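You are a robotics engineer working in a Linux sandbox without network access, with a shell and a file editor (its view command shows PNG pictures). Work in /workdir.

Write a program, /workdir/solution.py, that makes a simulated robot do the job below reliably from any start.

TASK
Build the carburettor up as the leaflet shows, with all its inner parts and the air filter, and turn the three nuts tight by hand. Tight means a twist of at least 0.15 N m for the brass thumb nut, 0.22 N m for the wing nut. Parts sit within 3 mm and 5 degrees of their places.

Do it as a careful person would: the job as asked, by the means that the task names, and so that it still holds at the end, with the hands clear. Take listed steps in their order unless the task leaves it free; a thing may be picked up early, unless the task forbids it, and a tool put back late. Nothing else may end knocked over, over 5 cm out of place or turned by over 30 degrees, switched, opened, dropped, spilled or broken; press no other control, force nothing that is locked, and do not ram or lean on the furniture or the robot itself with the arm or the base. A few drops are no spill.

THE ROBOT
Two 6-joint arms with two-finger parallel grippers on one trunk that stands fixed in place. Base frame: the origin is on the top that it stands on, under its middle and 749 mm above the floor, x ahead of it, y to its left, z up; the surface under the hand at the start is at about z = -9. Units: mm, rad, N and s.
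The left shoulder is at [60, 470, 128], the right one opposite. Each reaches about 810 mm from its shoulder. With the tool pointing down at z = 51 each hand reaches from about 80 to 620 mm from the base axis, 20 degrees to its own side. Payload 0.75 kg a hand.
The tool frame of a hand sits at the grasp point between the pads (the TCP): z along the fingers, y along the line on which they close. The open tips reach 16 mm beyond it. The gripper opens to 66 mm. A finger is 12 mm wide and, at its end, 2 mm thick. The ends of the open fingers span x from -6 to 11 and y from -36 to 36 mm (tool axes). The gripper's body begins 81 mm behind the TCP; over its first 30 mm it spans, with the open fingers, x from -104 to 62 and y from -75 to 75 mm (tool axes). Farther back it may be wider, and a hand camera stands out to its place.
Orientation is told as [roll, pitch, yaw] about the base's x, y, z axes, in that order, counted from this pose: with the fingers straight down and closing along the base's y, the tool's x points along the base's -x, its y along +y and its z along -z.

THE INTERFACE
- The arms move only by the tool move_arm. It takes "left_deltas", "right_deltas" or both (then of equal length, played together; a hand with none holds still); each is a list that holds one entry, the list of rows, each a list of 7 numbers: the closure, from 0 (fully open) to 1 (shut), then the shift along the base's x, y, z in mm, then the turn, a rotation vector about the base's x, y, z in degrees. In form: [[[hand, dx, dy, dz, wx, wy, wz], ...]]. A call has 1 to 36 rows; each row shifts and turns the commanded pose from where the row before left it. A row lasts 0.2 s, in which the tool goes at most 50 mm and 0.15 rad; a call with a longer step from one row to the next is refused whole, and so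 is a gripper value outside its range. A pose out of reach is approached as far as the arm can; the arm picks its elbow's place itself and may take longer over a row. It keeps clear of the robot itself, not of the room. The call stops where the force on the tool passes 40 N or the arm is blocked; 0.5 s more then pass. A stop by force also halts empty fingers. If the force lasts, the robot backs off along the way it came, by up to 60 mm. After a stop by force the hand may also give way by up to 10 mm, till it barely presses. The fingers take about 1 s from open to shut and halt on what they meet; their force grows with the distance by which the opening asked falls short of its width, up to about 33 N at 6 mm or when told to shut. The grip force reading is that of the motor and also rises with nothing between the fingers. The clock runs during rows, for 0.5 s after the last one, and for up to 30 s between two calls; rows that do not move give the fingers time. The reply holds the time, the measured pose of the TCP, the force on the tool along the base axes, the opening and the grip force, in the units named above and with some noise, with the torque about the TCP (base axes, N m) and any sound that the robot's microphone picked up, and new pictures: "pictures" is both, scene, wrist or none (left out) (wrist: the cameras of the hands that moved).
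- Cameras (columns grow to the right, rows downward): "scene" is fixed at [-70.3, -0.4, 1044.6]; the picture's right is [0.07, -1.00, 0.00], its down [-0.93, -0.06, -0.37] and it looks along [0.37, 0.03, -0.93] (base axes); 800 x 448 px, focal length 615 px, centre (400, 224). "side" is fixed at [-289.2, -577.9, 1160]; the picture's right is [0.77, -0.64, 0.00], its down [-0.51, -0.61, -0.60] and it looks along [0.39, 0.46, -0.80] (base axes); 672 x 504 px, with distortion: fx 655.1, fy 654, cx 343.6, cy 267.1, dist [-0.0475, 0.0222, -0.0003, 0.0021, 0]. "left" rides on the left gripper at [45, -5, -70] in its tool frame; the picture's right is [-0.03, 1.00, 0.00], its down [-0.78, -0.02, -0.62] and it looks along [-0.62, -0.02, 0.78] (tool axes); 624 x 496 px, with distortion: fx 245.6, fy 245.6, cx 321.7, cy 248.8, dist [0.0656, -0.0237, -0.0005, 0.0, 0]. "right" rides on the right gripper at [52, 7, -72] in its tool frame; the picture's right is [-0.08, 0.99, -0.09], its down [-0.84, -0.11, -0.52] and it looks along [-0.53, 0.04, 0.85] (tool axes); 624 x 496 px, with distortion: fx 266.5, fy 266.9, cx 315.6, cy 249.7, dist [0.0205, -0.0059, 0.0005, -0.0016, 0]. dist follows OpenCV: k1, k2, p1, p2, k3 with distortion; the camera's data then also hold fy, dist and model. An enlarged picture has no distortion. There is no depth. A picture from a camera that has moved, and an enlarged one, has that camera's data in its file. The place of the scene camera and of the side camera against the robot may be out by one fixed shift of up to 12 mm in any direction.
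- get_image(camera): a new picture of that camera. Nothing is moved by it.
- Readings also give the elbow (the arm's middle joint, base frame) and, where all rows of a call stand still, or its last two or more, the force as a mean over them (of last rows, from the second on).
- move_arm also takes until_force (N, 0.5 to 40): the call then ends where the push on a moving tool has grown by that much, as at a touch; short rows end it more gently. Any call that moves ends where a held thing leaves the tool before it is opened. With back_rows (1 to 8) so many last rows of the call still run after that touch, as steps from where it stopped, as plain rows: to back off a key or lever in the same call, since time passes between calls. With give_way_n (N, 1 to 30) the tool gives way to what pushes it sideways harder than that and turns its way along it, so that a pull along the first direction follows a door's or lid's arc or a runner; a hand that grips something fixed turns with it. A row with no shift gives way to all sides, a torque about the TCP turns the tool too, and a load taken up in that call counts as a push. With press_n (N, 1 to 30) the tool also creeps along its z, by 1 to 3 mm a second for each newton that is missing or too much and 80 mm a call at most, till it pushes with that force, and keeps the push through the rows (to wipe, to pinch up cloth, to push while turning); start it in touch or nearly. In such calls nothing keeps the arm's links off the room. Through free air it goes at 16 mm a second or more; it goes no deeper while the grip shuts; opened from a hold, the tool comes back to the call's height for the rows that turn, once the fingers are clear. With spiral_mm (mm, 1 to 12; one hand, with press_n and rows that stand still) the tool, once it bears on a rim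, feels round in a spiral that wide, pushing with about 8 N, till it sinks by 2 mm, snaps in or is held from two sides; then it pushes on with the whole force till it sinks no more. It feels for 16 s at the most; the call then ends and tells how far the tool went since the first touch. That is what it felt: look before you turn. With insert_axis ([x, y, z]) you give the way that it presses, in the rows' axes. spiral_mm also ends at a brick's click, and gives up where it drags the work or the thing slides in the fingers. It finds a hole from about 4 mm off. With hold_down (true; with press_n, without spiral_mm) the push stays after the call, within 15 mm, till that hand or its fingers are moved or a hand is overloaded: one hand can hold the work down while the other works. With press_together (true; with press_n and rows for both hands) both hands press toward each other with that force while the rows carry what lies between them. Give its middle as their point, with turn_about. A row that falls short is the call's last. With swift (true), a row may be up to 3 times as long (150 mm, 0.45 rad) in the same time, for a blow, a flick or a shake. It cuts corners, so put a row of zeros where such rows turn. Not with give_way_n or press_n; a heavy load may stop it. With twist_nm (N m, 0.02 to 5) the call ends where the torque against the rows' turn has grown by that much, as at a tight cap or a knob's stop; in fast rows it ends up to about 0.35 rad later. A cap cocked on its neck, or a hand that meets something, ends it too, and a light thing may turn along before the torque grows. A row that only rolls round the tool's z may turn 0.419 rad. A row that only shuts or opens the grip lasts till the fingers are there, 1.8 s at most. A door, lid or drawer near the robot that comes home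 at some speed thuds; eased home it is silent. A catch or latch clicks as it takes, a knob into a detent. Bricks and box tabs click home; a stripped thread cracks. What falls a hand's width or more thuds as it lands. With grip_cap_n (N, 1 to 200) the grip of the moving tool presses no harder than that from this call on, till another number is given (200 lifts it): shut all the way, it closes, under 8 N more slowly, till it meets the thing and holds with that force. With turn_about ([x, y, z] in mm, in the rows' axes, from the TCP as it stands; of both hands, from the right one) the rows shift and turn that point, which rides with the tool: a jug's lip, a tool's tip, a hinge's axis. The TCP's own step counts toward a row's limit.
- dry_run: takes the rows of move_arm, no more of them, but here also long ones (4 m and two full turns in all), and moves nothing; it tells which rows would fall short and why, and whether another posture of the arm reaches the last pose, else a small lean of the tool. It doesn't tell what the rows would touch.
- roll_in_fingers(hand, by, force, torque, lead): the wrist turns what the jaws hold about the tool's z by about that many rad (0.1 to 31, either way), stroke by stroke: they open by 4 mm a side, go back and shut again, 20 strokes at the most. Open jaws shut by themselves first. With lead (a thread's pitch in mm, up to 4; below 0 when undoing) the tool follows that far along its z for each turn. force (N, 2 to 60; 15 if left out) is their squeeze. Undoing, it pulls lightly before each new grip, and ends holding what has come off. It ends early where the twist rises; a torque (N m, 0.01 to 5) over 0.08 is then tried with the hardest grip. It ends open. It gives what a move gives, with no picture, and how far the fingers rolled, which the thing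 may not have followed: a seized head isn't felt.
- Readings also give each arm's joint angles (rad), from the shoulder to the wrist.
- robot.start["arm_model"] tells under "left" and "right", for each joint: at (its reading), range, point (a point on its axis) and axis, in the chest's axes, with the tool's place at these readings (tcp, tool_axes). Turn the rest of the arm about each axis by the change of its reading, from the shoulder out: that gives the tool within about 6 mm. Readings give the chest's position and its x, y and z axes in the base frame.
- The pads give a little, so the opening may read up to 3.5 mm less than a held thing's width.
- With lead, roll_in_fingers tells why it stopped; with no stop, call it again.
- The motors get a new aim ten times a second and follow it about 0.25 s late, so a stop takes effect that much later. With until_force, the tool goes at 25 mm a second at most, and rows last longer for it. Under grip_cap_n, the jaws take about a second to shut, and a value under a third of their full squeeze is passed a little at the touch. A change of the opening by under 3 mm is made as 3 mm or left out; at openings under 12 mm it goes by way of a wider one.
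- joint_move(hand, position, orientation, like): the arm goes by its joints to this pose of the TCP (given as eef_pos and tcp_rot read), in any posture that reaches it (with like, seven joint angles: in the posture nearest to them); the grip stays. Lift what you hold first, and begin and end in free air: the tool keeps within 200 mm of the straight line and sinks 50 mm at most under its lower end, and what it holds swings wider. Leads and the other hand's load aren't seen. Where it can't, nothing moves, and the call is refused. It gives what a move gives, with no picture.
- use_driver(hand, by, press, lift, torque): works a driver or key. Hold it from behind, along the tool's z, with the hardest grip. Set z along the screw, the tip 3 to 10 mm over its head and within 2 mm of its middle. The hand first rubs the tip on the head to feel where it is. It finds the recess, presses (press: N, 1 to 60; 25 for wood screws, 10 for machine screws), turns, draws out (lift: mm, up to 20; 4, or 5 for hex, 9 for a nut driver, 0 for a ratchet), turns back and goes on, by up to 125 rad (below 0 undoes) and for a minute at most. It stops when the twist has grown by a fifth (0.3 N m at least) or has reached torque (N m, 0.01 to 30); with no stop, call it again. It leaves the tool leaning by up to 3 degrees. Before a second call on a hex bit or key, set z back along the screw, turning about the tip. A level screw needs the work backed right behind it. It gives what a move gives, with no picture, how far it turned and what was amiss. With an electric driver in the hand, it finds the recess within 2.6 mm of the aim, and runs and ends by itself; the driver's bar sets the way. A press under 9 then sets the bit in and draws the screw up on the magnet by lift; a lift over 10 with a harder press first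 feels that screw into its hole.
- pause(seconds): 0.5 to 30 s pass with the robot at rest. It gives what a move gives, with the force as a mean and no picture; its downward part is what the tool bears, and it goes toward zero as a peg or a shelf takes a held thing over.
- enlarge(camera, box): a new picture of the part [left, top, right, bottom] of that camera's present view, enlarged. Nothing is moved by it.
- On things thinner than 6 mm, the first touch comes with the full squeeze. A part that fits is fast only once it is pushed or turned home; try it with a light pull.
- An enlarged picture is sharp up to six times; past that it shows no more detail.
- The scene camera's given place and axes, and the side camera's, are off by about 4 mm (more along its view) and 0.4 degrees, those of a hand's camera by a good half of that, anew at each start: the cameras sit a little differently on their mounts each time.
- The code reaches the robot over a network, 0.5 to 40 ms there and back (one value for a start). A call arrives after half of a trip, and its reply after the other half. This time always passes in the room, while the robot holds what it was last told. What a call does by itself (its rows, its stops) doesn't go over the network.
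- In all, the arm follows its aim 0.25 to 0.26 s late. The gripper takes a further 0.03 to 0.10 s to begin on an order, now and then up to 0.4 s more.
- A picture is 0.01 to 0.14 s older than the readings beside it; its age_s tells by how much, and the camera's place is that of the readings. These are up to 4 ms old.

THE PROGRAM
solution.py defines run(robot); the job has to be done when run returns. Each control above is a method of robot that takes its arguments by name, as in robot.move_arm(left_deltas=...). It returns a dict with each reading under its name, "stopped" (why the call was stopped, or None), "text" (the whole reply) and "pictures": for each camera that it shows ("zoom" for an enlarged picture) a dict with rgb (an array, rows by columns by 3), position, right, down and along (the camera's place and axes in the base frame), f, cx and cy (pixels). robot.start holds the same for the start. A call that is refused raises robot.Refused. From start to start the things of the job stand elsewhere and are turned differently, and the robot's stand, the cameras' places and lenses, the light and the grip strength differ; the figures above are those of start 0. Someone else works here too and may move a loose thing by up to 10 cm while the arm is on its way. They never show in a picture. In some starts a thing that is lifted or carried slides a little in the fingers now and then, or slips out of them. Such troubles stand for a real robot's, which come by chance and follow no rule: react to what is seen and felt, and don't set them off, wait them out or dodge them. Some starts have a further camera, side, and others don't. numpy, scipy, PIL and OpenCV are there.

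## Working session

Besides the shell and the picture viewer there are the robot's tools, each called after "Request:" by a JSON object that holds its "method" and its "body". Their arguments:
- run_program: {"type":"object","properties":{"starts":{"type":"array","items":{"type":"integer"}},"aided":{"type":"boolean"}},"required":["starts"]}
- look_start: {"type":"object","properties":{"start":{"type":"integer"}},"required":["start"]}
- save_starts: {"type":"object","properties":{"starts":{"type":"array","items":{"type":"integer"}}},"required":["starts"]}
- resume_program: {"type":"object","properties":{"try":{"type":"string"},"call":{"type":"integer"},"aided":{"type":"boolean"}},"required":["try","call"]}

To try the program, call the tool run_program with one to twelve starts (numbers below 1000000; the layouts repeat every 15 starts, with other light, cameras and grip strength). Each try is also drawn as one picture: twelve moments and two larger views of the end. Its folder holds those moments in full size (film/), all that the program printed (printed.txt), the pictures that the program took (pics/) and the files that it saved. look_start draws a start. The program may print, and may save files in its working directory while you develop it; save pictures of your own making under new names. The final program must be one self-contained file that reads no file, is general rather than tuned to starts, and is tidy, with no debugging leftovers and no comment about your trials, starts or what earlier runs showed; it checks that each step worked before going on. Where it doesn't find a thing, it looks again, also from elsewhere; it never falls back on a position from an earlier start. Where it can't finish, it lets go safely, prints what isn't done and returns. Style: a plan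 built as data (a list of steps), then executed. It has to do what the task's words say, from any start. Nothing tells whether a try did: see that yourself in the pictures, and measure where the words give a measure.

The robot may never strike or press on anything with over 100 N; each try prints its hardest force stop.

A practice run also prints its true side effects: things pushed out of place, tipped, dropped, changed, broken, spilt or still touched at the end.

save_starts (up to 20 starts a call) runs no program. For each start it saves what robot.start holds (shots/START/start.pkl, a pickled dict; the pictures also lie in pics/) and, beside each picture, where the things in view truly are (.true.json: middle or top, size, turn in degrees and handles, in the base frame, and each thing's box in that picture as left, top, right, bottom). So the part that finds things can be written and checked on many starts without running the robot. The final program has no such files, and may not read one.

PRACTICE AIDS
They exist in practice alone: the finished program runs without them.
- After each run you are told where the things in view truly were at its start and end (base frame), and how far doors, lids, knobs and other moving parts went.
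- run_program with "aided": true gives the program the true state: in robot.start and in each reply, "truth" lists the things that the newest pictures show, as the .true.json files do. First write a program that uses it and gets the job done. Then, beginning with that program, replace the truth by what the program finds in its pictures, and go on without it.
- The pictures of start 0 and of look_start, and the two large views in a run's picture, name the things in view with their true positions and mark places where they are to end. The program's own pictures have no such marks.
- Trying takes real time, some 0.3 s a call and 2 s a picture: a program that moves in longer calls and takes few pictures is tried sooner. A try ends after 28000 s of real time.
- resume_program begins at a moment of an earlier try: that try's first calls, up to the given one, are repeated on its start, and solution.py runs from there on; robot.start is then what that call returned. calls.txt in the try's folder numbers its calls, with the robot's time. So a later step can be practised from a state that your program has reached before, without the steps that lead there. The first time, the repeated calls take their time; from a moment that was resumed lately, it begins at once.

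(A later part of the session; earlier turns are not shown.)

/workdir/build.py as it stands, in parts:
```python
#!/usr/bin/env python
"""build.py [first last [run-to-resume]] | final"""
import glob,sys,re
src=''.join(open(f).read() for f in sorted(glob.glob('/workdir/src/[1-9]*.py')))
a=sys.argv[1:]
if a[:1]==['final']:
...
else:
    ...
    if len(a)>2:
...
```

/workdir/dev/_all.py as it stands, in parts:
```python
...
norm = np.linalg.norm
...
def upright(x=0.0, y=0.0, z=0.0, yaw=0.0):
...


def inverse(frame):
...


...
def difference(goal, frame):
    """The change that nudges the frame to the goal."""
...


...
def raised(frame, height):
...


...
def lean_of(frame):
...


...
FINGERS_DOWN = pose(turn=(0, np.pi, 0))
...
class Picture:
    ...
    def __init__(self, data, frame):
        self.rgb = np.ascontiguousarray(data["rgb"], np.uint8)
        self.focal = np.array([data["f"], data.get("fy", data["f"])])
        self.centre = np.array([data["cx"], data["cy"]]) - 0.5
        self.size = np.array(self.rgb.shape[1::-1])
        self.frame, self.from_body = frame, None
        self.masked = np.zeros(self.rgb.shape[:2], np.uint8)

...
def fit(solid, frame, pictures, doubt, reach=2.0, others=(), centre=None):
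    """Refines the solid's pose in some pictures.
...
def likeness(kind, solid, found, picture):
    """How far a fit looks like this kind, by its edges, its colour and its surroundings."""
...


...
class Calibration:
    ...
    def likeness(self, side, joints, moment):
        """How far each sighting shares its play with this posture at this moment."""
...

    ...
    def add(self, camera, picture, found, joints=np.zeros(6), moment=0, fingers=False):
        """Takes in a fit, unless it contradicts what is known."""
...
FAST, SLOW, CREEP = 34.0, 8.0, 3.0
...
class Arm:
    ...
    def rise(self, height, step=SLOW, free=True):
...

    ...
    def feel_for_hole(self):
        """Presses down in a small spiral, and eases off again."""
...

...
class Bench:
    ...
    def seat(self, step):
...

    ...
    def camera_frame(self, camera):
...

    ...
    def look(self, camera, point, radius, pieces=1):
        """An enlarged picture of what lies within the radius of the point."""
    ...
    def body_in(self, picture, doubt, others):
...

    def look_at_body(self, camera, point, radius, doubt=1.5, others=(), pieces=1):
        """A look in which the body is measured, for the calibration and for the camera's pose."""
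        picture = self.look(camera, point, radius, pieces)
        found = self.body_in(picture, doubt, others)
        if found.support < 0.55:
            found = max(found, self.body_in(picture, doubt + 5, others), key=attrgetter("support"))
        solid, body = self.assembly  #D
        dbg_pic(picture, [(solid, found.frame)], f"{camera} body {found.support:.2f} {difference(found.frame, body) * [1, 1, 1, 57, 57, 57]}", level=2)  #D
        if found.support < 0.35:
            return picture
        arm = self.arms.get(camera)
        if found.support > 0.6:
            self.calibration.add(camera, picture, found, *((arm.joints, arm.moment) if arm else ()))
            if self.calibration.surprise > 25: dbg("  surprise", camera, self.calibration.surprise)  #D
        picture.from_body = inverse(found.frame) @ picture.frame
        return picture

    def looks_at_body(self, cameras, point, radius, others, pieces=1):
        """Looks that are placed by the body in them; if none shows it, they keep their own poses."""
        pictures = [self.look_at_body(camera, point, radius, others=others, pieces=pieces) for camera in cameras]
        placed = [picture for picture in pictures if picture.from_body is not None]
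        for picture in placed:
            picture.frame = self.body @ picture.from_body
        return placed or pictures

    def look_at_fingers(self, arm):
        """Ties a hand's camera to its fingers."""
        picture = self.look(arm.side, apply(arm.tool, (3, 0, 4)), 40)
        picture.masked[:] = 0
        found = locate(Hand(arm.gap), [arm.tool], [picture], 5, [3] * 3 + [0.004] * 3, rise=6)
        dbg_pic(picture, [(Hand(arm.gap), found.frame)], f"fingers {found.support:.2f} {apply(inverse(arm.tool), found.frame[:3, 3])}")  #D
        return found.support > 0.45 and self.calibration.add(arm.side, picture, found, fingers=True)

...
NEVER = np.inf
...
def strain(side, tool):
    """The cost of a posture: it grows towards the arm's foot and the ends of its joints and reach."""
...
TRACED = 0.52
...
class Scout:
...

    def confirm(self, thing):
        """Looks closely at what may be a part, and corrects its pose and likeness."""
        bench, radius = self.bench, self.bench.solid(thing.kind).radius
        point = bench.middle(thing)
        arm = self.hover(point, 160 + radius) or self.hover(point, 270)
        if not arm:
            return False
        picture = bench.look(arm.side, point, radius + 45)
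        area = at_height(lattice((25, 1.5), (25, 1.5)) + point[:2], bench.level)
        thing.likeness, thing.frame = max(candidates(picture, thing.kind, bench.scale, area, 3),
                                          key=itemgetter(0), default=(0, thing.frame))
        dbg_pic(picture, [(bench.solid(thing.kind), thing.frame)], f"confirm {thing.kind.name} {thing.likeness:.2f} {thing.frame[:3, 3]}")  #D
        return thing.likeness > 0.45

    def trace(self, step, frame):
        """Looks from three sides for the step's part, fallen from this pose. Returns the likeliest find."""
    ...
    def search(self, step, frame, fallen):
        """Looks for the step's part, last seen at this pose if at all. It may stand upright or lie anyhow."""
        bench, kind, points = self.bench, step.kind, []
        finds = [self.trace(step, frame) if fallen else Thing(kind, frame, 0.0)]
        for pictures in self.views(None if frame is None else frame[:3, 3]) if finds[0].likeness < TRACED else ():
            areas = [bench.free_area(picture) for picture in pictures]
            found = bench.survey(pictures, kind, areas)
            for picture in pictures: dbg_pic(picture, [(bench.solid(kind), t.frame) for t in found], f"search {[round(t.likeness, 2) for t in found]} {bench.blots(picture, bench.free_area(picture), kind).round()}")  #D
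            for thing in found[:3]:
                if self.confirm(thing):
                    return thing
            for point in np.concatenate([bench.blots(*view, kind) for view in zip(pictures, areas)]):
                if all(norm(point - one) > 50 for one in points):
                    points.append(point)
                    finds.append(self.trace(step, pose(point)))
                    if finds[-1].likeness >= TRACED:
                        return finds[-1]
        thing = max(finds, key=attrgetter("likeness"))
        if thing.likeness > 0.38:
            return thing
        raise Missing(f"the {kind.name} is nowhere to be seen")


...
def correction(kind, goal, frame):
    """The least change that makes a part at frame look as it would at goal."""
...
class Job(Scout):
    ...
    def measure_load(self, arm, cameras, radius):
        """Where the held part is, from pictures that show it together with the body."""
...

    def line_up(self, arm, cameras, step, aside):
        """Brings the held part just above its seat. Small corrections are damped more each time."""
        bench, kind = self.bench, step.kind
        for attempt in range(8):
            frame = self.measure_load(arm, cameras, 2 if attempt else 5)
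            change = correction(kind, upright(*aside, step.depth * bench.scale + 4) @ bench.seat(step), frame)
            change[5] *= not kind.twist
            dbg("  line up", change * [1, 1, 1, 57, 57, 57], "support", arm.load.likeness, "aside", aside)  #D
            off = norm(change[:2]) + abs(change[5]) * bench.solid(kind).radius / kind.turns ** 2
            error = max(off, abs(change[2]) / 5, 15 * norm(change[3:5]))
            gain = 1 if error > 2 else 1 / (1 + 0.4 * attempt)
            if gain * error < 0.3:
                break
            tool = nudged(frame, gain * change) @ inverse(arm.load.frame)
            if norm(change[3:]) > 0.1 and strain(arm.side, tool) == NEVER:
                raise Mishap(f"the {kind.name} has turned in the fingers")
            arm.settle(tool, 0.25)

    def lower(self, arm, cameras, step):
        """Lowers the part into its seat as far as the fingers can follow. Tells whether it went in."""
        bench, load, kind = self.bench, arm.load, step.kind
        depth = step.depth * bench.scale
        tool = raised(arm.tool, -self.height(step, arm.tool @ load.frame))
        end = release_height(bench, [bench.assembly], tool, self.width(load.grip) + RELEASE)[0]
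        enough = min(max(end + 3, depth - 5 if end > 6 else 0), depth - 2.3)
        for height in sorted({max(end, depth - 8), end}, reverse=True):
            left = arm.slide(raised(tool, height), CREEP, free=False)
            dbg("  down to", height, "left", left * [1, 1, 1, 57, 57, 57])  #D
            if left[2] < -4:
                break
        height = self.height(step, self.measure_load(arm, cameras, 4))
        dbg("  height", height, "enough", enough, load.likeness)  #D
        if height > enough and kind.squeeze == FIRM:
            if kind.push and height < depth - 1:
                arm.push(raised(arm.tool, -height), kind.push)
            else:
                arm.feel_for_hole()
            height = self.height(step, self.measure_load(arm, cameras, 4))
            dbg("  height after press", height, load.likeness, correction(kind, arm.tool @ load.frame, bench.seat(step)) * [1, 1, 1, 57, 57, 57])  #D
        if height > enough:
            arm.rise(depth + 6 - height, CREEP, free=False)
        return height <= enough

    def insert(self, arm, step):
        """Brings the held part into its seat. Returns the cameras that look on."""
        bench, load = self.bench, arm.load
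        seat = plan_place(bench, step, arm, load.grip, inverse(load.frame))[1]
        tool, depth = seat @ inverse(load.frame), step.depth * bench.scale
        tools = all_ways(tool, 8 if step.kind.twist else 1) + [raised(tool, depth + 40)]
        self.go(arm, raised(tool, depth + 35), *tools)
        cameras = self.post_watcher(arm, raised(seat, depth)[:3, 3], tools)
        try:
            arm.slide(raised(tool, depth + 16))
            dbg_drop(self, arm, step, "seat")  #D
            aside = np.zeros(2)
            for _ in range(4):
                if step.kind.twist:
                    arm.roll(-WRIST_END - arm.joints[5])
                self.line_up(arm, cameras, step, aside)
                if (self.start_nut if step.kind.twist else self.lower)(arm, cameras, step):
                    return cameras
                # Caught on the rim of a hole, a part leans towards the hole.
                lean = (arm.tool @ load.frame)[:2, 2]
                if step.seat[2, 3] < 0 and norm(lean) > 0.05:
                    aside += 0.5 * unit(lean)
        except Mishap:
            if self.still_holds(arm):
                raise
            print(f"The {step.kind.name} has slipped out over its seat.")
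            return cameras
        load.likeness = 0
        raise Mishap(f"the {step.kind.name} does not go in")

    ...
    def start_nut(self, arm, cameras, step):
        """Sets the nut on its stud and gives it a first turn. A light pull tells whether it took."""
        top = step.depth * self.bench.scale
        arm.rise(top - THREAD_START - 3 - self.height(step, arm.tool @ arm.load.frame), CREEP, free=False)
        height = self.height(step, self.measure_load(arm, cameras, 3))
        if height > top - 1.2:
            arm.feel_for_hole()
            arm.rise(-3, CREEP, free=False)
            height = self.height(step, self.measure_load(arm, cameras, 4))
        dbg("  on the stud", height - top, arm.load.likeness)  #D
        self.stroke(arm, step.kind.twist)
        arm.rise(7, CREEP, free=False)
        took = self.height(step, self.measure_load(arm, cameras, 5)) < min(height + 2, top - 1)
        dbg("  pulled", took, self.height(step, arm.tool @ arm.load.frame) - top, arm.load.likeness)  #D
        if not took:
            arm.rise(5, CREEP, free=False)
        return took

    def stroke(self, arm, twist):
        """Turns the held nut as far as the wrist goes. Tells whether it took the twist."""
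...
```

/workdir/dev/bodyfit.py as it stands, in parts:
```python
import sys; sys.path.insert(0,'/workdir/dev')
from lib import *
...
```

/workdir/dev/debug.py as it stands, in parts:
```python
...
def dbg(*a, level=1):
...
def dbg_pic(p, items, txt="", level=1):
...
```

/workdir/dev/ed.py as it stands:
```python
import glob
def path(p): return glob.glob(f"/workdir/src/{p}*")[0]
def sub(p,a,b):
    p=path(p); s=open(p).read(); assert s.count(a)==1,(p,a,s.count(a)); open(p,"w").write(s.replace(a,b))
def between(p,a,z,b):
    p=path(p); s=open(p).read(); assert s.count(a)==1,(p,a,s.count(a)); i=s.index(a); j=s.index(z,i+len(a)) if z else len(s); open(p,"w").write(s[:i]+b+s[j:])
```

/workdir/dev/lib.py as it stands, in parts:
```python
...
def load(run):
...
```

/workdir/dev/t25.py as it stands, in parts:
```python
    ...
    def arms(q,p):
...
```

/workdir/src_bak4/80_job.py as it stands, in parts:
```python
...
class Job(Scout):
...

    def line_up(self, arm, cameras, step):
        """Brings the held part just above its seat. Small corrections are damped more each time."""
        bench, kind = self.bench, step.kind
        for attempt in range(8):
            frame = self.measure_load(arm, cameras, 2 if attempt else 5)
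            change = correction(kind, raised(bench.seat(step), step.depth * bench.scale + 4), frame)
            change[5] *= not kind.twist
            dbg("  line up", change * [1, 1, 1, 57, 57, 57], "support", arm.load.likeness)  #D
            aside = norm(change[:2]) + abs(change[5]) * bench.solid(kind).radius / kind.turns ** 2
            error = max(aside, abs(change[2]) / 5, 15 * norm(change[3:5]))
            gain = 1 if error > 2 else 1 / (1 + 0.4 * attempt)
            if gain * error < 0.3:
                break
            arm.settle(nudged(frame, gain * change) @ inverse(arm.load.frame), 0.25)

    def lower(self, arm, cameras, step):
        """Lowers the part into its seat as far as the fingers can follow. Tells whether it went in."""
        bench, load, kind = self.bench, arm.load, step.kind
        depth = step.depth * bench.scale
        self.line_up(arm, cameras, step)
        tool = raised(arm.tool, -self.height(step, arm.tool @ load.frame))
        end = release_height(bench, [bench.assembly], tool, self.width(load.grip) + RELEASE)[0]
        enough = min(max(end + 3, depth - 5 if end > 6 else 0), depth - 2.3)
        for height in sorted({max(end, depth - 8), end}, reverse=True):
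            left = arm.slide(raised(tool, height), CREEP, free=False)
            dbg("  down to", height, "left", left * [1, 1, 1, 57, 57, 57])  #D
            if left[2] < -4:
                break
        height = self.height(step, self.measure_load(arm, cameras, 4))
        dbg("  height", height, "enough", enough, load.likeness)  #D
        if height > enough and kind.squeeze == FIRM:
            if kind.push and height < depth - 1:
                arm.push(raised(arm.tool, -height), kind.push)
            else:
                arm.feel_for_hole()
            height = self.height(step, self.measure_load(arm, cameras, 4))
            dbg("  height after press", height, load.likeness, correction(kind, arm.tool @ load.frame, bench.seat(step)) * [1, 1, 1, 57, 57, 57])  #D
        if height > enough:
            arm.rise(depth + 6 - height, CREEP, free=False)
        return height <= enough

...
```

```bash
cd /workdir && cp -r src src_bak5 && cat > /tmp/e.py <<'EOF'
import sys; sys.path.insert(0,'/workdir/dev')
from ed import *
between('60','    def look_at_body(self','    def look_at_fingers(','''    def look_at_body(self, camera, point, radius, doubt=1.5, others=(), pieces=1):
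        """A look and the body as found in it, which also goes into the calibration."""
        picture, arm = self.look(camera, point, radius, pieces), self.arms.get(camera)
        found = self.body_in(picture, doubt, others)
        if found.support < 0.55:
            wider = self.body_in(picture, doubt + 5, others)
            found = wider if wider.support > found.support + 0.06 else found
        solid, body = self.assembly  #D
        dbg_pic(picture, [(solid, found.frame)], f"{camera} body {found.support:.2f} {difference(found.frame, body) * [1, 1, 1, 57, 57, 57]}", level=2)  #D
        if found.support > 0.6:
            self.calibration.add(camera, picture, found, *((arm.joints, arm.moment) if arm else ()))
            if self.calibration.surprise > 25: dbg("  surprise", camera, self.calibration.surprise)  #D
        return picture, found

    def placed(self, camera, picture, found, others):
        """The picture with the pose that best suits both the calibration and the body found in it."""
        solid, body = self.assembly
        seen, picture.frame = inverse(picture.frame) @ found.frame, self.camera_frame(camera)
        close = fit(solid, picture.frame @ seen, [picture], [1] * 3 + [0.002] * 3, 1.3, others, body)
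        dbg("  placed", camera, "%.2f %.2f" % (found.support, close.support), difference(close.frame, body) * [1, 1, 1, 57, 57, 57], level=2)  #D
        if close.support > found.support - 0.1:
            seen = inverse(picture.frame) @ close.frame
        picture.frame = body @ inverse(seen)
        return picture

    def looks_at_body(self, cameras, point, radius, others, pieces=1):
        """Looks that are placed by the body in them; if none shows it, they keep their own poses."""
        looks = [(camera, *self.look_at_body(camera, point, radius, 1.5, others, pieces)) for camera in cameras]
        return ([self.placed(*look, others) for look in looks if look[2].support > 0.35]
                or [look[1] for look in looks])

''')
sub('30','self.frame, self.from_body = frame, None\n        self.masked = np.zeros(self.rgb.shape[:2], np.uint8)','self.frame, self.masked = frame, np.zeros(self.rgb.shape[:2], np.uint8)')
# aside out
sub('80','def line_up(self, arm, cameras, step, aside):','def line_up(self, arm, cameras, step):')
sub('80','upright(*aside, step.depth * bench.scale + 4) @ bench.seat(step), frame)','raised(bench.seat(step), step.depth * bench.scale + 4), frame)')
sub('80',', arm.load.likeness, "aside", aside)  #D',', arm.load.likeness)  #D')
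sub('80','''            aside = np.zeros(2)
''','')
sub('80','self.line_up(arm, cameras, step, aside)','self.line_up(arm, cameras, step)')
between('80','                # Caught on the rim of a hole','        except Mishap:\n            if self.still_holds','')
sub('80','''            if norm(change[3:]) > 0.1 and strain(arm.side, tool) == NEVER:
''','''            askew = kind.twist and lean_of(tool @ FINGERS_DOWN) > 0.2
            if askew or norm(change[3:]) > 0.1 and strain(arm.side, tool) == NEVER:
''')
sub('80','''        if height > enough:
            arm.rise(depth + 6 - height''','''        if step.seat[2, 3] < 0 and not kind.push:
            enough = max(enough, depth - 5)
        if height > enough:
            arm.rise(depth + 6 - height''')
between('80','        height = self.height(step, self.measure_load(arm, cameras, 3))\n','        self.stroke(arm, step.kind.twist)\n        arm.rise(7','''        frame = self.measure_load(arm, cameras, 3)
        if self.height(step, frame) > top - 1.2:
            arm.feel_for_hole()
            arm.rise(-3, CREEP, free=False)
            frame = self.measure_load(arm, cameras, 4)
        height, off = self.height(step, frame), correction(step.kind, frame, self.bench.seat(step))
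        dbg("  on the stud", height - top, arm.load.likeness, off * [1, 1, 1, 57, 57, 57])  #D
        if norm(off[:2]) > 4 or norm(off[3:5]) > 0.2:
            arm.rise(top + 10 - height, CREEP, free=False)
            return False
''')
# doubtful confirm
sub('75','''    def confirm(self, thing):
        """Looks closely at what may be a part, and corrects its pose and likeness."""''','''    def confirm(self, step, thing):
        """Looks closely at what may be the step's part, and corrects its pose and likeness."""''')
sub('75','''        return thing.likeness > 0.45
''','''        if 0.45 < thing.likeness < 0.6:
            traced = self.trace(step, thing.frame)
            if traced.likeness > max(thing.likeness, TRACED):
                thing.likeness, thing.frame = traced.likeness, traced.frame
        return thing.likeness > 0.45
''')
sub('75','if self.confirm(thing):','if self.confirm(step, thing):')
sub('80','self.confirm(thing)','self.confirm(step, thing)')
EOF
python /tmp/e.py && grep -n "from_body" -r src dev/*.py | grep -v _all.py; sed -n 55,200p src/70_planning.py; cat dev/debug.py
```

```text
    return best


def holds(kind, scale):
    """The ways to hold a part: cost, grip and the tool's pose in the part's frame."""
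    for grip in kind.grips:
        centred = grip.x == grip.y == 0 and kind.turns % 2 == 0
        pinch = scaled(upright(grip.x, grip.y, grip.z, grip.yaw), scale) @ pose(turn=(grip.roll, 0, 0))
        for way in all_ways(pinch, 1 if centred else 2):
            for tilt in TILTS[np.abs(TILTS) < (0.4 if grip.roll else kind.sway + 0.3)]:
                slant = abs(np.sin(tilt))
                past = pose((-0.22 * grip.width * slant ** 2 * np.sin(tilt), 0, 5 * slant), (0, tilt, 0))
                tip = pose((-3.4 * (slant if kind.twist else 1), 0, -16))
                yield grip.cost + 2 * abs(tilt), grip, way @ past @ FINGERS_DOWN @ tip


def all_ways(frame, turns):
    return [frame @ upright(yaw=2 * np.pi * k / turns) for k in range(turns)]


def hover_height(bench, thing, tool):
    """How far above this pose the open hand is clear of the thing."""
    return apply(thing.frame, bench.solid(thing.kind).skin)[:, 2].max() - apply(tool, FINGERTIP)[2] + 22


def above(arm, tool, height):
    """The pose so far above this one; close to the arm's foot it lies a little farther out."""
    outward = (apply(tool, FINGERTIP) - SHOULDERS[arm.side]) * (1, 1, 0)
    return pose(unit(outward) * np.clip(140 - norm(outward), 0, height / 2)) @ raised(tool, height)


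def opening(bench, thing, grip, tools):
    """The clearance and the gap with which the fingers get past the things around this one."""
    gaps = grip.width * bench.scale + np.array([2 * grip.room, 7, 4])
    for gap in gaps:
        distance = clearance(bench, bench.things(but=thing), [raised(tool, 2) for tool in tools], gap)
        if not -8 < distance < 1:
            break
    return distance if gap == gaps[0] else min(distance, 1), gap


def plan_pick(bench, thing, arm, grip, hold):
    """Cost and pose of the tool for taking the thing with this hold, from above and with level jaws."""
    tools = [frame @ hold for frame in all_ways(thing.frame, thing.kind.turns)]
    ways = [[above(arm, tool, share * hover_height(bench, thing, tool)) for share in (0, 0.4, 1)]
            for tool in tools if tool[2, 2] < -0.55 and abs(tool[2, 1]) < 0.5 + 0.3 * abs(np.sin(2 * grip.roll))]
    close_to_robot = norm((thing.frame[:3, 3] - SHOULDERS[arm.side])[:2]) < 200 or norm(thing.frame[:2, 3]) < 140

    def further_cost(way):
        unlike = [norm(difference(way[0], tool) / (30, 30, 30, 0.3, 0.3, 0.6)) for tool in bench.failed_grasps]
        cost = crowding(opening(bench, thing, grip, way)[0], 14) + 8 * abs(way[0][2, 1])
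        if cost < NEVER and thing in bench.loose and close_to_robot:
            cost += 2 * crowding(arm.leeway(way[::-1]), 14)
        return cost + 7 * np.exp(-np.square(unlike)).sum()

    cost, way = cheapest([(max(strain(arm.side, way[0]), strain(arm.side, raised(way[-1], 30))), way)
                          for way in ways], further_cost)
    return cost, way and way[0]


def release_height(bench, obstacles, tool, gap):
    """How far above this pose the fingers have to let go, and their clearance there."""
    for heights in np.split(np.arange(0, 23, 1.5), [1, 6]):
        distances = clearances(bench, obstacles, [raised(tool, height) for height in heights], gap)
        for height, distance in zip(heights, distances):
            if distance > 0.8:
                return height, distance
    return height, distance


def plan_place(bench, step, arm, grip, hold):
    """Cost and pose of the part, among those that look the same, for seating it with this hold."""
    gap, hover = grip.width * bench.scale + RELEASE, step.depth * bench.scale + 30
    kind, obstacles = step.kind, bench.things()
    steepest = (8 if kind.twist else 40 if kind.push else 64) * DEG
    if lean_of(hold @ FINGERS_DOWN) > steepest or kind.twist and grip != kind.grips[0]:
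        return NEVER, None

    def further_cost(frame):
        height, distance = release_height(bench, obstacles, frame @ hold, gap)
        return height / 2 + crowding(distance, 6) if height < step.depth - 2.5 else NEVER

    return cheapest([(max(strain(arm.side, frame @ hold), strain(arm.side, raised(frame @ hold, hover))), frame)
                     for frame in all_ways(bench.seat(step), kind.turns)], further_cost)


def plan_grasp(bench, thing, onward):
    """Cost and the best arm, grip and pose of the tool; onward(arm, grip, hold) plans what follows."""
    best = (NEVER, None)
    for cost, grip, hold in sorted(holds(thing.kind, bench.scale), key=itemgetter(0)):
        for arm in bench.arms.values():
            picking, tool = plan_pick(bench, thing, arm, grip, hold) if cost < best[0] else (NEVER, None)
            if cost + picking < best[0]:
                best = min(best, (cost + picking + onward(arm, grip, hold)[0], (arm, grip, tool)), key=itemgetter(0))
    if thing in bench.loose: dbg("  plan", thing.kind.name, best[0], *((best[1][0].side, joints_for(best[1][0].side, best[1][2]), "tilt", lean_of(best[1][2] @ FINGERS_DOWN) / DEG) if best[1] else ()))  #D
    return best


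def leaning(solid, frame, angle, signs=(1,)):
    """Poses in which the solid, set down at the frame, leans by this angle to one side or another."""
    turns = [way @ pose(turn=(angle * sign, 0, 0)) for way in all_ways(pose(), 8) for sign in signs]
    return [raised(frame @ turn, -apply(turn, solid.skin)[:, 2].min()) for turn in turns]


def stopovers(bench, step, toppled):
    """Where and how to set a part down for a better grip, each with the cost of going on from there.

    Let go with a small lean, a part falls upright. A toppled one that can't be turned that far
    in one go is laid on its side, so that it can be taken at a slant from its top.
    """
    kind, solid = step.kind, bench.solid(step.kind)

    def feasible(frames, onward, most):
        places = ((plan_grasp(bench, Thing(kind, frame), onward)[0], frame) for frame in frames)
        return list(islice((place for place in places if place[0] < NEVER), most))

    spots = bench.free_spots(solid.radius + 18)
    nearness = 1 / np.max([norm(spots - place, axis=1) for place in SHOULDERS.values()], axis=0)
    frames = [pose(spots[k], bench.body[:3, :3]) for k in peaks(nearness, spots, 40, 45)]
    places = feasible((frame @ way for frame in frames for way in ways_round(kind, np.pi / 2)),
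                      partial(plan_place, bench, step), 10)
    if toppled and kind.sway > 1.5:
        foot = solid.skin[solid.skin[:, 2] < 1, 0].max()
        safe = min(0.65 * np.arctan2(foot, solid.middle[2]), 0.35)
        signs = (1, -1) if kind.turns == 1 else (1,)
        places += [(cost + 6, way) for cost, frame in places[::2] for way in leaning(solid, frame, safe, signs)]
        places += feasible((way for frame in frames[:5] for way in leaning(solid, frame, 1.68)),
                           lambda arm, grip, hold: (20 if hold[2, 2] < -0.45 else NEVER, None), 16)
    return [(cost, Thing(kind, frame)) for cost, frame in places]


def plan_stopover(bench, places, arm, grip, hold):
    """Cost and pose of the tool for setting a part down at the best of these places."""
    cost, thing = cheapest(places, lambda one: plan_pick(bench, one, arm, grip, hold)[0])
    return cost, thing and plan_pick(bench, thing, arm, grip, hold)[1]


def viewpoint(point, heading, back, up, tilt):
    """The tool's pose with its camera so far behind and above the point, facing along heading."""
    return upright(*point, heading) @ pose((-back, 0, up), (0, -tilt, 0)) @ FINGERS_DOWN @ pose((-50, 0, 70))


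def heading_to(side, point):
    return np.arctan2(*(point - SHOULDERS[side])[1::-1])




import time as _time
np.set_printoptions(precision=2, suppress=True, linewidth=220)
_S = dict(n=0, t=0.0, calls=0, log=None)
def dbg(*a, level=1):
    text = " ".join(f"{x:.2f}" if isinstance(x, (float, np.floating)) else str(x) for x in a)
    text = text.replace("np.float64", "").replace("array", "")
    lead = len(text) - len(text.lstrip())
    text = text[:lead] + " ".join(text.split())
    if _S["log"] is None: _S["log"] = open("log.txt", "w")
    _S["log"].write(f"{level}|{_S['calls']}|{text}\n"); _S["log"].flush()
def dbg_reply(arm, r):
    _S["t"] = r["time_s"]
    known = ("time_s", "left_", "right_", "chest", "left joints", "right joints")
    extra = [l for l in r["text"].splitlines() if l.strip() and not l.startswith(known)]
    dbg("    reply", arm.side[0], "F", r[arm.side + "_force"], "T", r[arm.side + "_ft_torque"], "gap", arm.gap, r[arm.side + "_grasp_force"], level=3)
    if r["stopped"] or extra: dbg("    TEXT", r["stopped"], extra, level=1 if r["stopped"] or len(extra) > 1 else 3)
def dbg_data(*a):
    import pickle
    with open("data.pkl", "ab") as f: pickle.dump((_S["calls"],) + a, f)
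def dbg_pic(p, items, txt="", level=1):
    m = p.rgb[:, :, ::-1].copy()
    m[::2, ::2][p.masked[::2, ::2] > 0] = (90, 0, 90)
    for i, (s, f) in enumerate(items):
        P, _, w = s.edges(f, p)
        for u, ww in zip(p.project(P), w):
            if abs(u).max() < 5000: cv2.circle(m, tuple((u * 16).round().astype(int).tolist()), 12, [(0, 0, 255), (255, 255, 0), (255, 0, 255)][i % 3], -1, cv2.LINE_AA, 4)
    _S["n"] += 1
    t = f"{_S['n']} " + " ".join(txt.split())
    cv2.putText(m, t, (4, 16), 0, .55, (0, 0, 0), 3); cv2.putText(m, t, (4, 16), 0, .55, (0, 255, 255), 1)
    cv2.imwrite("d%03d.jpg" % _S["n"], m, [cv2.IMWRITE_JPEG_QUALITY, 85])
    dbg("  pic", t, level=level)
    import pickle
    with open("pics.pkl", "ab") as f: pickle.dump((_S["n"], _S["calls"], txt, p.frame, p.focal, p.centre, cv2.imencode(".png", p.masked)[1], [(s.scale if hasattr(s, "scale") else 0, fr) for s, fr in items]), f)
import pickle as _pk, io as _io, base64 as _b64, zlib as _zl
def _names(): return {id(v): k for k, v in globals().items() if isinstance(v, (Kind, type)) and getattr(v, "__module__", None) == Kind.__module__}
def dbg_save(job, name):
    names = _names()
    class P(_pk.Pickler):
        def persistent_id(s, o):
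            if o is job.robot: return "robot"
            if o is job.bench.lenses: return "lenses"
            if o is job.bench.solids: return "empty"
            if isinstance(o, Step): return "step%d" % [x is o for x in PLAN].index(True)
            return names.get(id(o))
        def reducer_override(s, o):
            if id(type(o)) in names:
                import copyreg
                return copyreg._reconstructor, (type(o), object, None), {k: v for k, v in o.__dict__.items() if k not in ("rims", "core", "skin")}
            return NotImplemented
    with open(name, "wb") as f: P(f).dump(job.__dict__)
def dbg_resume(job):
    if not STATE:
        return False
    class U(_pk.Unpickler):
        def persistent_load(s, k): return {"robot": job.robot, "lenses": job.bench.lenses, "empty": {}}[k] if k in ("robot", "lenses", "empty") else PLAN[int(k[4:])] if k.startswith("step") else globals()[k]
    state = U(_io.BytesIO(_zl.decompress(_b64.b64decode(STATE)))).load()
    state["bench"].__dict__ = {**job.bench.__dict__, **state["bench"].__dict__}
    for side, a in state["bench"].arms.items(): a.__dict__ = {**job.bench.arms[side].__dict__, **a.__dict__}; a.read(job.robot.start)
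    job.__dict__.update(state)
    if not len(job.bench.bare_spots):
        job.bench.bare_spots = at_height(lattice((180, 15), (300, 15)) + (280, 0), job.bench.level); job.bench.bare_spots = job.bench.free_spots(25)
    return True
def dbg_step(job, step):
    k = [s is step for s in PLAN].index(True)
    if k == LAST + 1 or FIRST <= k <= LAST:
        dbg(f"STEP {k} {step.kind.name} t={_S['t']:.0f} cpu={_time.process_time():.0f}")
        dbg_save(job, f"state{k}.pkl")
    return not FIRST <= k <= LAST
def dbg_trace(job, step, frame, pictures):
    k = _S["traces"] = _S.get("traces", 0) + 1
    dbg_save(job, f"trace{k}.pkl")
    rows = [(cv2.imencode(".png", p.rgb)[1], p.frame, p.focal, p.centre, cv2.imencode(".png", p.masked)[1]) for p in pictures]
    _pk.dump(([s is step for s in PLAN].index(True), frame, rows), open(f"tracepics{k}.pkl", "wb"))
    dbg("  TRACE", k, f"cpu={_time.process_time():.0f}")
def dbg_drop(job, arm, step, where):
    if not DROPS: return
    k = [s is step for s in PLAN].index(True)
    rng = np.random.default_rng([k, int(abs(job.robot.start["left_eef_pos"][0]) * 10)])
    if k in _S.setdefault("dropped", []) or rng.random() > DROPS or ("lift", "seat")[rng.random() < 0.5] != where: return
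    _S["dropped"].append(k)
    small = job.bench.solid(step.kind).radius < 22
    lean = rng.uniform(-1, 1) * (0.7 if small and where == "lift" else 0.12)
    tip = pose(FINGERTIP)
    goal = pose(np.r_[rng.normal(0, 2, 2), rng.uniform(-5, 15) if where == "seat" else 5]) @ arm.tool @ tip @ pose(turn=(0, lean, 0)) @ inverse(tip)
    if strain(arm.side, goal) < NEVER: arm.slide(goal)
    dbg("DROP", where, lean / DEG)
    arm.open_to(arm.gap + 9); job.robot.pause(seconds=0.5); arm.shut(step.kind.squeeze)
    raise Mishap("dropped for a test")
if DROPS:
    _tighten, _check = Job.tighten, Job.check_seat
    Job.tighten = lambda self, arm, cameras, step: self.regrip(arm, cameras, step)
    Job.check_seat = lambda self, arm, cameras, step, guided: self.bench.seated.append((step.kind, raised(step.seat, 6))) if step.kind.twist else _check(self, arm, cameras, step, guided)
class _Counted:
    def __init__(s, robot): s.robot, s.start, s.Refused = robot, robot.start, robot.Refused
    def __getattr__(s, name):
        def call(**k):
            _S["calls"] += 1
            return getattr(s.robot, name)(**k)
        return call
_run = run
def run(robot):
    import traceback
    robot = _Counted(robot)
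    if "left" not in robot.start.get("pictures", {}) or "scene" not in robot.start["pictures"]:
        robot.start = dict(robot.pause(seconds=0.5), pictures={})
        for c in ("scene", "side", "left", "right"):
            try:
                r = robot.get_image(camera=c); robot.start["pictures"][c] = r["pictures"][c]
            except Exception as e: pass
    try: _run(robot)
    except Exception: dbg("CRASH", traceback.format_exc()[-900:]); print(traceback.format_exc()[-600:])
    dbg(f"END t={_S['t']:.0f} cpu={_time.process_time():.0f}")
```

```bash
cd /workdir && ./build.py 9 9 029_start148 && (timeout 550 python dev/sim.py 14 1 r3 2>&1 | tail -8)
```

```text
resume at call 493
2499 lines
  File "/workdir/dev/_all.py", line 2108, in line_up
    frame = self.measure_load(arm, cameras, 2 if attempt else 5)
  File "/workdir/dev/_all.py", line 2088, in measure_load
    pictures = bench.looks_at_body(cameras, frame[:3, 3], solid.radius + 25, [(solid, frame)])
  File "/workdir/dev/_all.py", line 1335, in looks_at_body
    looks = [(camera, *self.look_at_body(camera, point, radius, 1.5, others, pieces)) for camera in cameras]
             ^^^^^^^^^^^^^^^^^^^^^^^^^^^^^^^^^^^^^^^^^^^^^^^^^^^^^^^^^^^^^^^^^^^^^^^^
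TypeError: Value after * must be an iterable, not NoneType
```

```bash
cd /workdir && cat dev/sim.py
```

```text
from lib import *
import lib
NOTES=[]
def dbg(*a,level=1):
    t=' '.join(f'{x:.1f}' if isinstance(x,float) else str(x) for x in a)
    if a[0]=='  travel' and a[4]<-1 or a[0]=='  watcher' and a[1]==NEVER or a[0]=='  put down at' or a[0]=='  plan' and a[2]>14: NOTES.append(' '.join(t.split())[:60])
lib.dbg=dbg; lib.dbg_drop=lambda *a:None
def follow(s,path,careful=True,free=True): s.joints=np.array(path[-1]); s.rows=getattr(s,'rows',0)+len(path)
Arm.follow=follow; Arm.send=lambda *a,**k:None; Arm.relax=lambda s:None
Arm.settle=lambda s,g,w: follow(s,[s.joints_at(g)])
Arm.open_to=lambda s,g:setattr(s,'gap',min(g,66)); Arm.shut=lambda s,q:setattr(s,'gap',s.load.grip.width-1); Arm.holds=lambda s,w:True
Arm.leeway=lambda s,tools: min(norm((apply(t,FINGERTIP)-SHOULDERS[s.side])[:2]) for t in tools)-114
_travel=lib.travel
def travel(b,arm,goal,route=None):
    _travel(b,arm,goal,route)
    if not arm.load: arm.gap=66*(1-arm.closure)
lib.travel=travel
def lower(s,arm,c,step):
    tool=raised(arm.tool,-s.height(step,arm.tool@arm.load.frame)); h=release_height(s.bench,[s.bench.assembly],tool,s.width(arm.load.grip)+RELEASE)[0]
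    arm.settle(raised(tool,h),0); t=lean_of(tool@FINGERS_DOWN)/DEG
    if t>22: NOTES.append(f'tilt {t:.0f} h {h}')
    return True
Job.lower=Job.start_nut=lower; Job.tighten=lambda *a:None; Job.inspect=lambda *a:True; Job.still_holds=lambda *a:True
Job.check_seat=lambda s,a,c,step:s.sits(step,Thing(step.kind,s.bench.seat(step)))
Job.confirm=lambda s,t:bool(s.hover(s.bench.middle(t),160+s.bench.solid(t.kind).radius) or s.hover(s.bench.middle(t),270))
def nos(*a,**k): raise Mishap('search')
Job.search=nos; Job.trace=lambda *a:None; lib.TRIES=2
def fresh(run,k=0,name='state'):
    b=state(run,k,name); b.fixtures=[(POLE,pose())]+[(ARM_BASE,upright(*p[:2])) for p in SHOULDERS.values()]
    for a in b.arms.values(): a.touches=False; a.halt=None
    b.seated=b.seated or [(BODY,pose())]
    return b
def shuffle(b,seed):
    rng=np.random.default_rng(seed); cal=b.calibration; body=b.body; fr=[t.frame for t in b.loose]; lf=b.leaflet
    while True:
        goal=upright(rng.uniform(170,330),rng.uniform(-80,170),body[2,3],rng.uniform(-128,-65)*DEG); M=goal@inverse(upright(*body[:3,3],yaw_of(body)))
        for t,f in zip(b.loose,fr): t.frame=M@f
        if all(min(s.distance(f,apply(t.frame,b.solid(t.kind).skin)).min() for s,f in b.fixtures)>5 and min(norm((b.middle(t)-p)[:2]) for p in SHOULDERS.values())<570 for t in b.loose): break
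    b.leaflet=[(s,M@f) for s,f in lf]; b.__class__=type('B',(Bench,),dict(body=M@body))
    b.bare_spots=at_height(lattice((180,15),(300,15))+(280,0),b.level); b.bare_spots=b.free_spots(25)
def play(b,tag):
    job=Job.__new__(Job); job.bench=b; job.robot=None; job.last_seen=None; job.has_fallen=False; t0=time.time(); out=[]
    n=[]; b.look_at_body=lambda c,*a,**k:n.append(c[0]); b.look_at_fingers=lambda a:1
    for a in b.arms.values(): job.calibrate(a); job.park(a)
    out.append(''.join(n))
    for k,step in enumerate(PLAN):
        NOTES.clear(); lib.print=lambda t:NOTES.append(t)
        ok=job.carry_out(step)
        if not ok: NOTES.append('FAILED'); job.last_seen=None; job.check_seat(0,0,step); [setattr(a,'load',None) for a in b.arms.values()]
        if NOTES: out.append(f'{k}: '+'; '.join(NOTES))
    print(tag,b.body[:2,3].round(),round(yaw_of(b.body)/DEG),f'{time.time()-t0:.0f}s',sum(a.rows for a in b.arms.values()),' | '.join(out)[:600],flush=True)
RUNS={0:'022_start0',1:'022_start1',2:'023_start107',3:'022_start3',4:'023_start109',5:'023_start110',6:'023_start111',7:'022_start22',8:'025_start8',10:'025_start10',12:'025_start12',14:'025_start14'}
if __name__=='__main__':
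    for a in sys.argv[1:]:
        if a[0]=='r': n=int(a[1:]); b=fresh([RUNS[k] for k in (0,3,6,7,8,12)][n%6]); shuffle(b,n)
        else: b=fresh(RUNS[int(a)])
        play(b,a)
```

Request:
{"method": "resume_program", "body": {"try": "029_start148", "call": 493, "aided": true}}

```text
start 148: the program ran to its end; ended at 937 s after 49 calls; force stops 0; side effects: none; picture: runs/030_start148/film.png
truly, at the start (base frame, mm): brass emulsion tube middle [240.0, 201.0, 18.0], turned -92.0 degrees; brass emulsion tube middle [238.0, 166.0, 18.0], turned -92.0 degrees; pump spring middle [237.0, 129.0, 8.0], turned -92.0 degrees; pump plunger middle [235.0, 92.0, 10.0], turned -92.0 degrees; fuel strainer middle [289.0, 322.0, 14.0], turned -107.0 degrees; grey choke tube middle [398.0, -16.0, 11.0], turned -82.0 degrees; grey choke tube middle [320.0, 136.0, 11.0], turned -91.0 degrees; booster venturi middle [181.0, 221.0, 3.0], turned -63.0 degrees; booster venturi middle [314.0, 267.0, 3.0], turned -119.0 degrees; brass float middle [424.0, 69.0, 11.0], turned -123.0 degrees; green gasket middle [245.0, -239.0, 8.0], turned -92.0 degrees; top cover middle [247.0, -410.0, 33.0], turned -98.0 degrees; filter element middle [419.0, 197.0, 15.0], turned -98.0 degrees; filter lid middle [426.0, -153.0, 4.0], turned -93.0 degrees; brass thumb nut middle [369.0, -353.0, 5.0], turned -111.0 degrees; brass thumb nut middle [435.0, -305.0, 5.0], turned -64.0 degrees
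truly, at the end (base frame, mm): brass emulsion tube middle [284.0, -44.0, 59.0], turned 118.0 degrees; brass emulsion tube middle [283.0, -67.0, 59.0], turned 11.0 degrees; pump plunger middle [272.0, -107.0, 67.0], turned -58.0 degrees; fuel strainer middle [276.0, -3.0, 58.0], turned -166.0 degrees; grey choke tube middle [259.0, -32.0, 56.0], turned -133.0 degrees; grey choke tube middle [257.0, -77.0, 56.0], turned -63.0 degrees; booster venturi middle [257.0, -77.0, 73.0], turned 146.0 degrees; booster venturi middle [258.0, -32.0, 73.0], turned -93.0 degrees; brass float middle [326.0, 69.0, 9.0], turned -153.0 degrees; green gasket middle [245.0, -239.0, 8.0], turned -92.0 degrees; top cover middle [247.0, -410.0, 33.0], turned -98.0 degrees; filter element middle [419.0, 197.0, 15.0], turned -98.0 degrees; filter lid middle [426.0, -153.0, 4.0], turned -93.0 degrees; brass thumb nut middle [369.0, -353.0, 5.0], turned -111.0 degrees; brass thumb nut middle [435.0, -305.0, 5.0], turned -64.0 degrees; wing nut middle [226.0, 330.0, 4.0], turned -126.0 degrees
Trouble: the float is not where it was.
Trouble: no hand can bring the float to its seat.
Trouble: no hand can bring the float to its seat.
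Not done: float, gasket, top cover, thumb nut, thumb nut, filter element, filter lid, wing nut.
```

```bash
cd /workdir && ./lg 030_start148 1 | head -40; python sh.py 030_start148 0.8 3 4-7
```

```text
5|STEP 9 float t=0 cpu=1
5|  plan float 10.51 left [-0.71 0.74 -0.43 -0.35 1.24 1.55] tilt 19.00
7|  pic 1 inspect float 0.11 [-12.32 13.33 0.45 0.06 -0.02 -7.19]
7|MISHAP the float is not where it was
9|  pic 2 search [(0.42)] [[342. 60. -4.] [450. 170. -4.]]
11|  pic 3 confirm float 0.53 [330.19 65.81 -4.57]
29|  TRACE 1 cpu=3
29|  fallen float 17138 [0.74 0.74 0.49 0.74 0.54 0.54 0.49 0.49 0.57 0.51 0.51 0.57 0.36 0.73 0.54 0.5 0.25]
29|  pic 6 trace 0.74 [330.03 66.56 10.56] lean 92
29|  plan float inf
29|  plan float inf
29|MISHAP no hand can bring the float to its seat
47|  TRACE 2 cpu=813
47|  fallen float 17183 [0.56 0.49 0.49 0.55 0.21 0.2 0.41 0.49 0.49 0.56 0.24 0.2 0.56 0.21 0.49 0.58 0.18]
47|  pic 9 trace 0.58 [344.51 73.76 11.1 ] lean 85
47|  plan float inf
47|  plan float inf
47|MISHAP no hand can bring the float to its seat
49|RESULT 8 left
49|END t=937 cpu=1593
```

View /workdir/v/a.png

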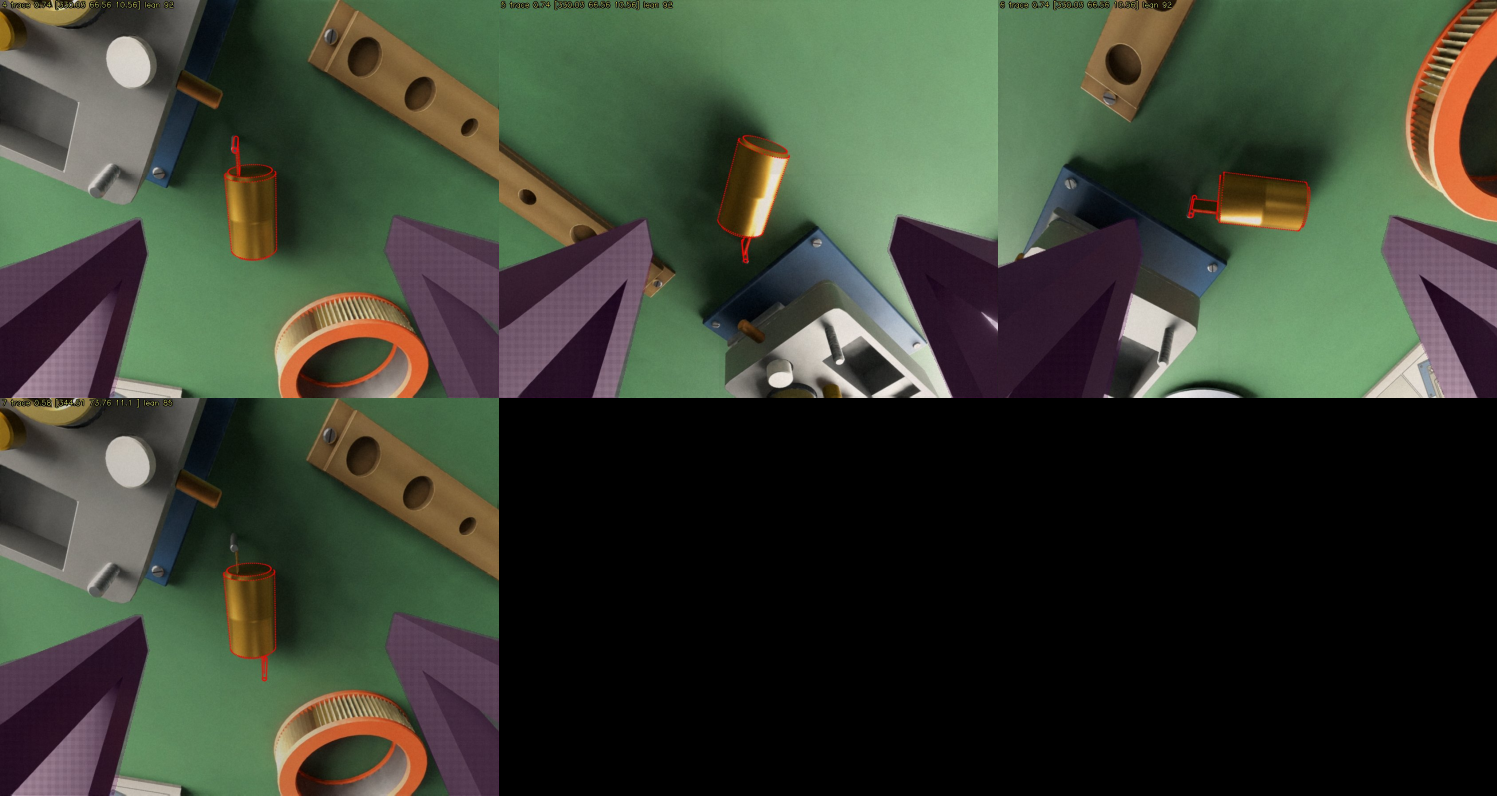

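```bash
cd /workdir && sed -n 1,56p src/70_planning.py; grep -n "class Hand" -A42 src/20_shapes.py; grep -n "roll" src/[27]*.py
```

```text
# ---------------------------------------------------------------------------------------------
# Planning: how to hold a part, where to look from and which way to go
# ---------------------------------------------------------------------------------------------

NEVER = np.inf
RELEASE = 8.0
TILTS = np.r_[0, np.outer([10, *range(20, 150, 8)], (-1, 1)).ravel()] * DEG


def crowding(distance, enough):
    return NEVER if distance < 0 else 3 * max(0, 1 - distance / enough) ** 2


def strain(side, tool):
    """The cost of a posture: it grows towards the arm's foot and the ends of its joints and reach."""
    joints = joints_for(side, tool)
    margin = np.minimum(joints - JOINT_RANGE[0], JOINT_RANGE[1] - joints).min()
    wrist, *knuckles = apply(tool, [(0, 0, -199.8), (0, 34, -46), (0, -34, -46)]) - SHOULDERS[side]
    if margin < 0.06 or norm(wrist) > 596:
        return NEVER
    return (crowding(norm(np.add(knuckles, (0, 0, 88)), axis=1).min() - 150, 30) + max(0, 0.25 - margin) * 12
            + max(0, norm(wrist) - 555) / 15 + 0.05 * joints[5] ** 2 + 0.3 * joints[3] ** 2)


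def clearances(bench, obstacles, tools, gap, load=None):
    """For each of these poses, the distance of the hand and its load from obstacles and bench."""
    points = Hand(gap).skin
    margins = np.clip(-0.12 * points[:, 2], 0, 8)
    if load:
        skin = apply(load.frame, bench.solid(load.kind).skin)
        points, margins = np.r_[points, skin], np.r_[margins, np.zeros(len(skin))]
    points, margins = np.concatenate([apply(tool, points) for tool in tools]), np.tile(margins, len(tools))
    least = 3 * (points[:, 2] - margins - bench.level + 3)
    apart = cdist([apply(frame, solid.middle) for solid, frame in obstacles], points)
    for (solid, frame), distances in zip(obstacles, apart) if least.min() > -20 else ():
        distances -= solid.radius
        near = distances < NEAR
        if near.any():
            distances[near] = solid.distance(frame, points[near])
        least = np.minimum(least, distances - margins)
    return least.reshape(len(tools), -1).min(1)


def clearance(*scene):
    return clearances(*scene).min()


def cheapest(options, further_cost):
    """The best of the (cost, option) pairs, once the costly further cost is added."""
    best = (NEVER, None)
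    for cost, option in sorted(options, key=itemgetter(0)):
        if cost >= best[0]:
            break
        best = min(best, (cost + further_cost(option), option), key=itemgetter(0))
    return best

199:class Hand:
200-    """The gripper in the tool's frame, opened this far."""
201-    gap: float
202-
203-    # Sections through a finger: z, x from and to, y from and to (outwards from the gap).
204-    SECTIONS = [(16, -1.7, 8.45, 0, 1.3), (-20, -10.1, 18.55, 1.3, 8.4),
205-                (-40, -15, 24.2, 2, 17), (-52, -18, 27.5, 2.4, 50)]
206-    # Points that fill the camera and the gripper's body.
207-    CAMERA = lattice((24, 12), (34, 17), (22, 22)) + (60, 0, -78)
208-    BODY = np.r_[at_height(lattice((83, 83 / 7), (75, 12.5)), 60),
209-                 lattice((83, 83 / 3), (75, 25), (20, 20))] + (-21, 0, -141)
210-
211-    @cached_property
212-    def fingers(self):
213-        """The corners, by finger and section."""
214-        corners = np.array([[(far, inner, z), (near, inner, z), (near, outer, z), (far, outer, z)]
215-                            for z, far, near, inner, outer in self.SECTIONS]) + (0, self.gap / 2, 0)
216-        return np.array([corners, corners * (1, -1, 1)])
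217-
218-    @cached_property
219-    def skin(self):
220-        rings = np.concatenate([self.fingers, (self.fingers + np.roll(self.fingers, 1, 2)) / 2], 2)
221-        fingers = [np.linspace(rings[:, k], rings[:, k + 1], count)[k > 0:] for k, count in enumerate((10, 3, 3))]
222-        return np.r_[np.concatenate(fingers).reshape(-1, 3), self.CAMERA, self.BODY]
223-
224-    def edges(self, frame, picture):
225-        ends = [(finger[0, 0], finger[0, 1]) for finger in self.fingers]
226-        ends += [(finger[0, k], finger[1, k]) for finger in self.fingers for k in range(3)]
227-        points = np.concatenate([np.linspace(*line, 22)[1:-1] for line in ends])
228-        along = np.repeat([unit(last - first) for first, last in ends], 20, axis=0)
229-        return apply(frame, points), along @ frame[:3, :3].T, np.ones(len(points))
230-
231-
src/20_shapes.py:220:        rings = np.concatenate([self.fingers, (self.fingers + np.roll(self.fingers, 1, 2)) / 2], 2)
src/25_parts.py:11:    """Where the fingertips hold a part. They close along its y, turned by roll and by yaw."""
src/25_parts.py:17:    roll: float = 0.0
src/25_parts.py:47:    return Grip(length, length / 2, y=2.5, roll=np.pi / 2, room=5, cost=20)
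src/25_parts.py:73:    [Grip(27.4, 12, x=-3), *[Grip(28.6, 13, x=-3, y=2 * way, roll=0.7 * way, room=4, cost=20) for way in (-1, 1)]],
src/70_planning.py:62:        pinch = scaled(upright(grip.x, grip.y, grip.z, grip.yaw), scale) @ pose(turn=(grip.roll, 0, 0))
src/70_planning.py:64:            for tilt in TILTS[np.abs(TILTS) < (0.4 if grip.roll else kind.sway + 0.3)]:
src/70_planning.py:100:            for tool in tools if tool[2, 2] < -0.55 and abs(tool[2, 1]) < 0.5 + 0.3 * abs(np.sin(2 * grip.roll))]
```

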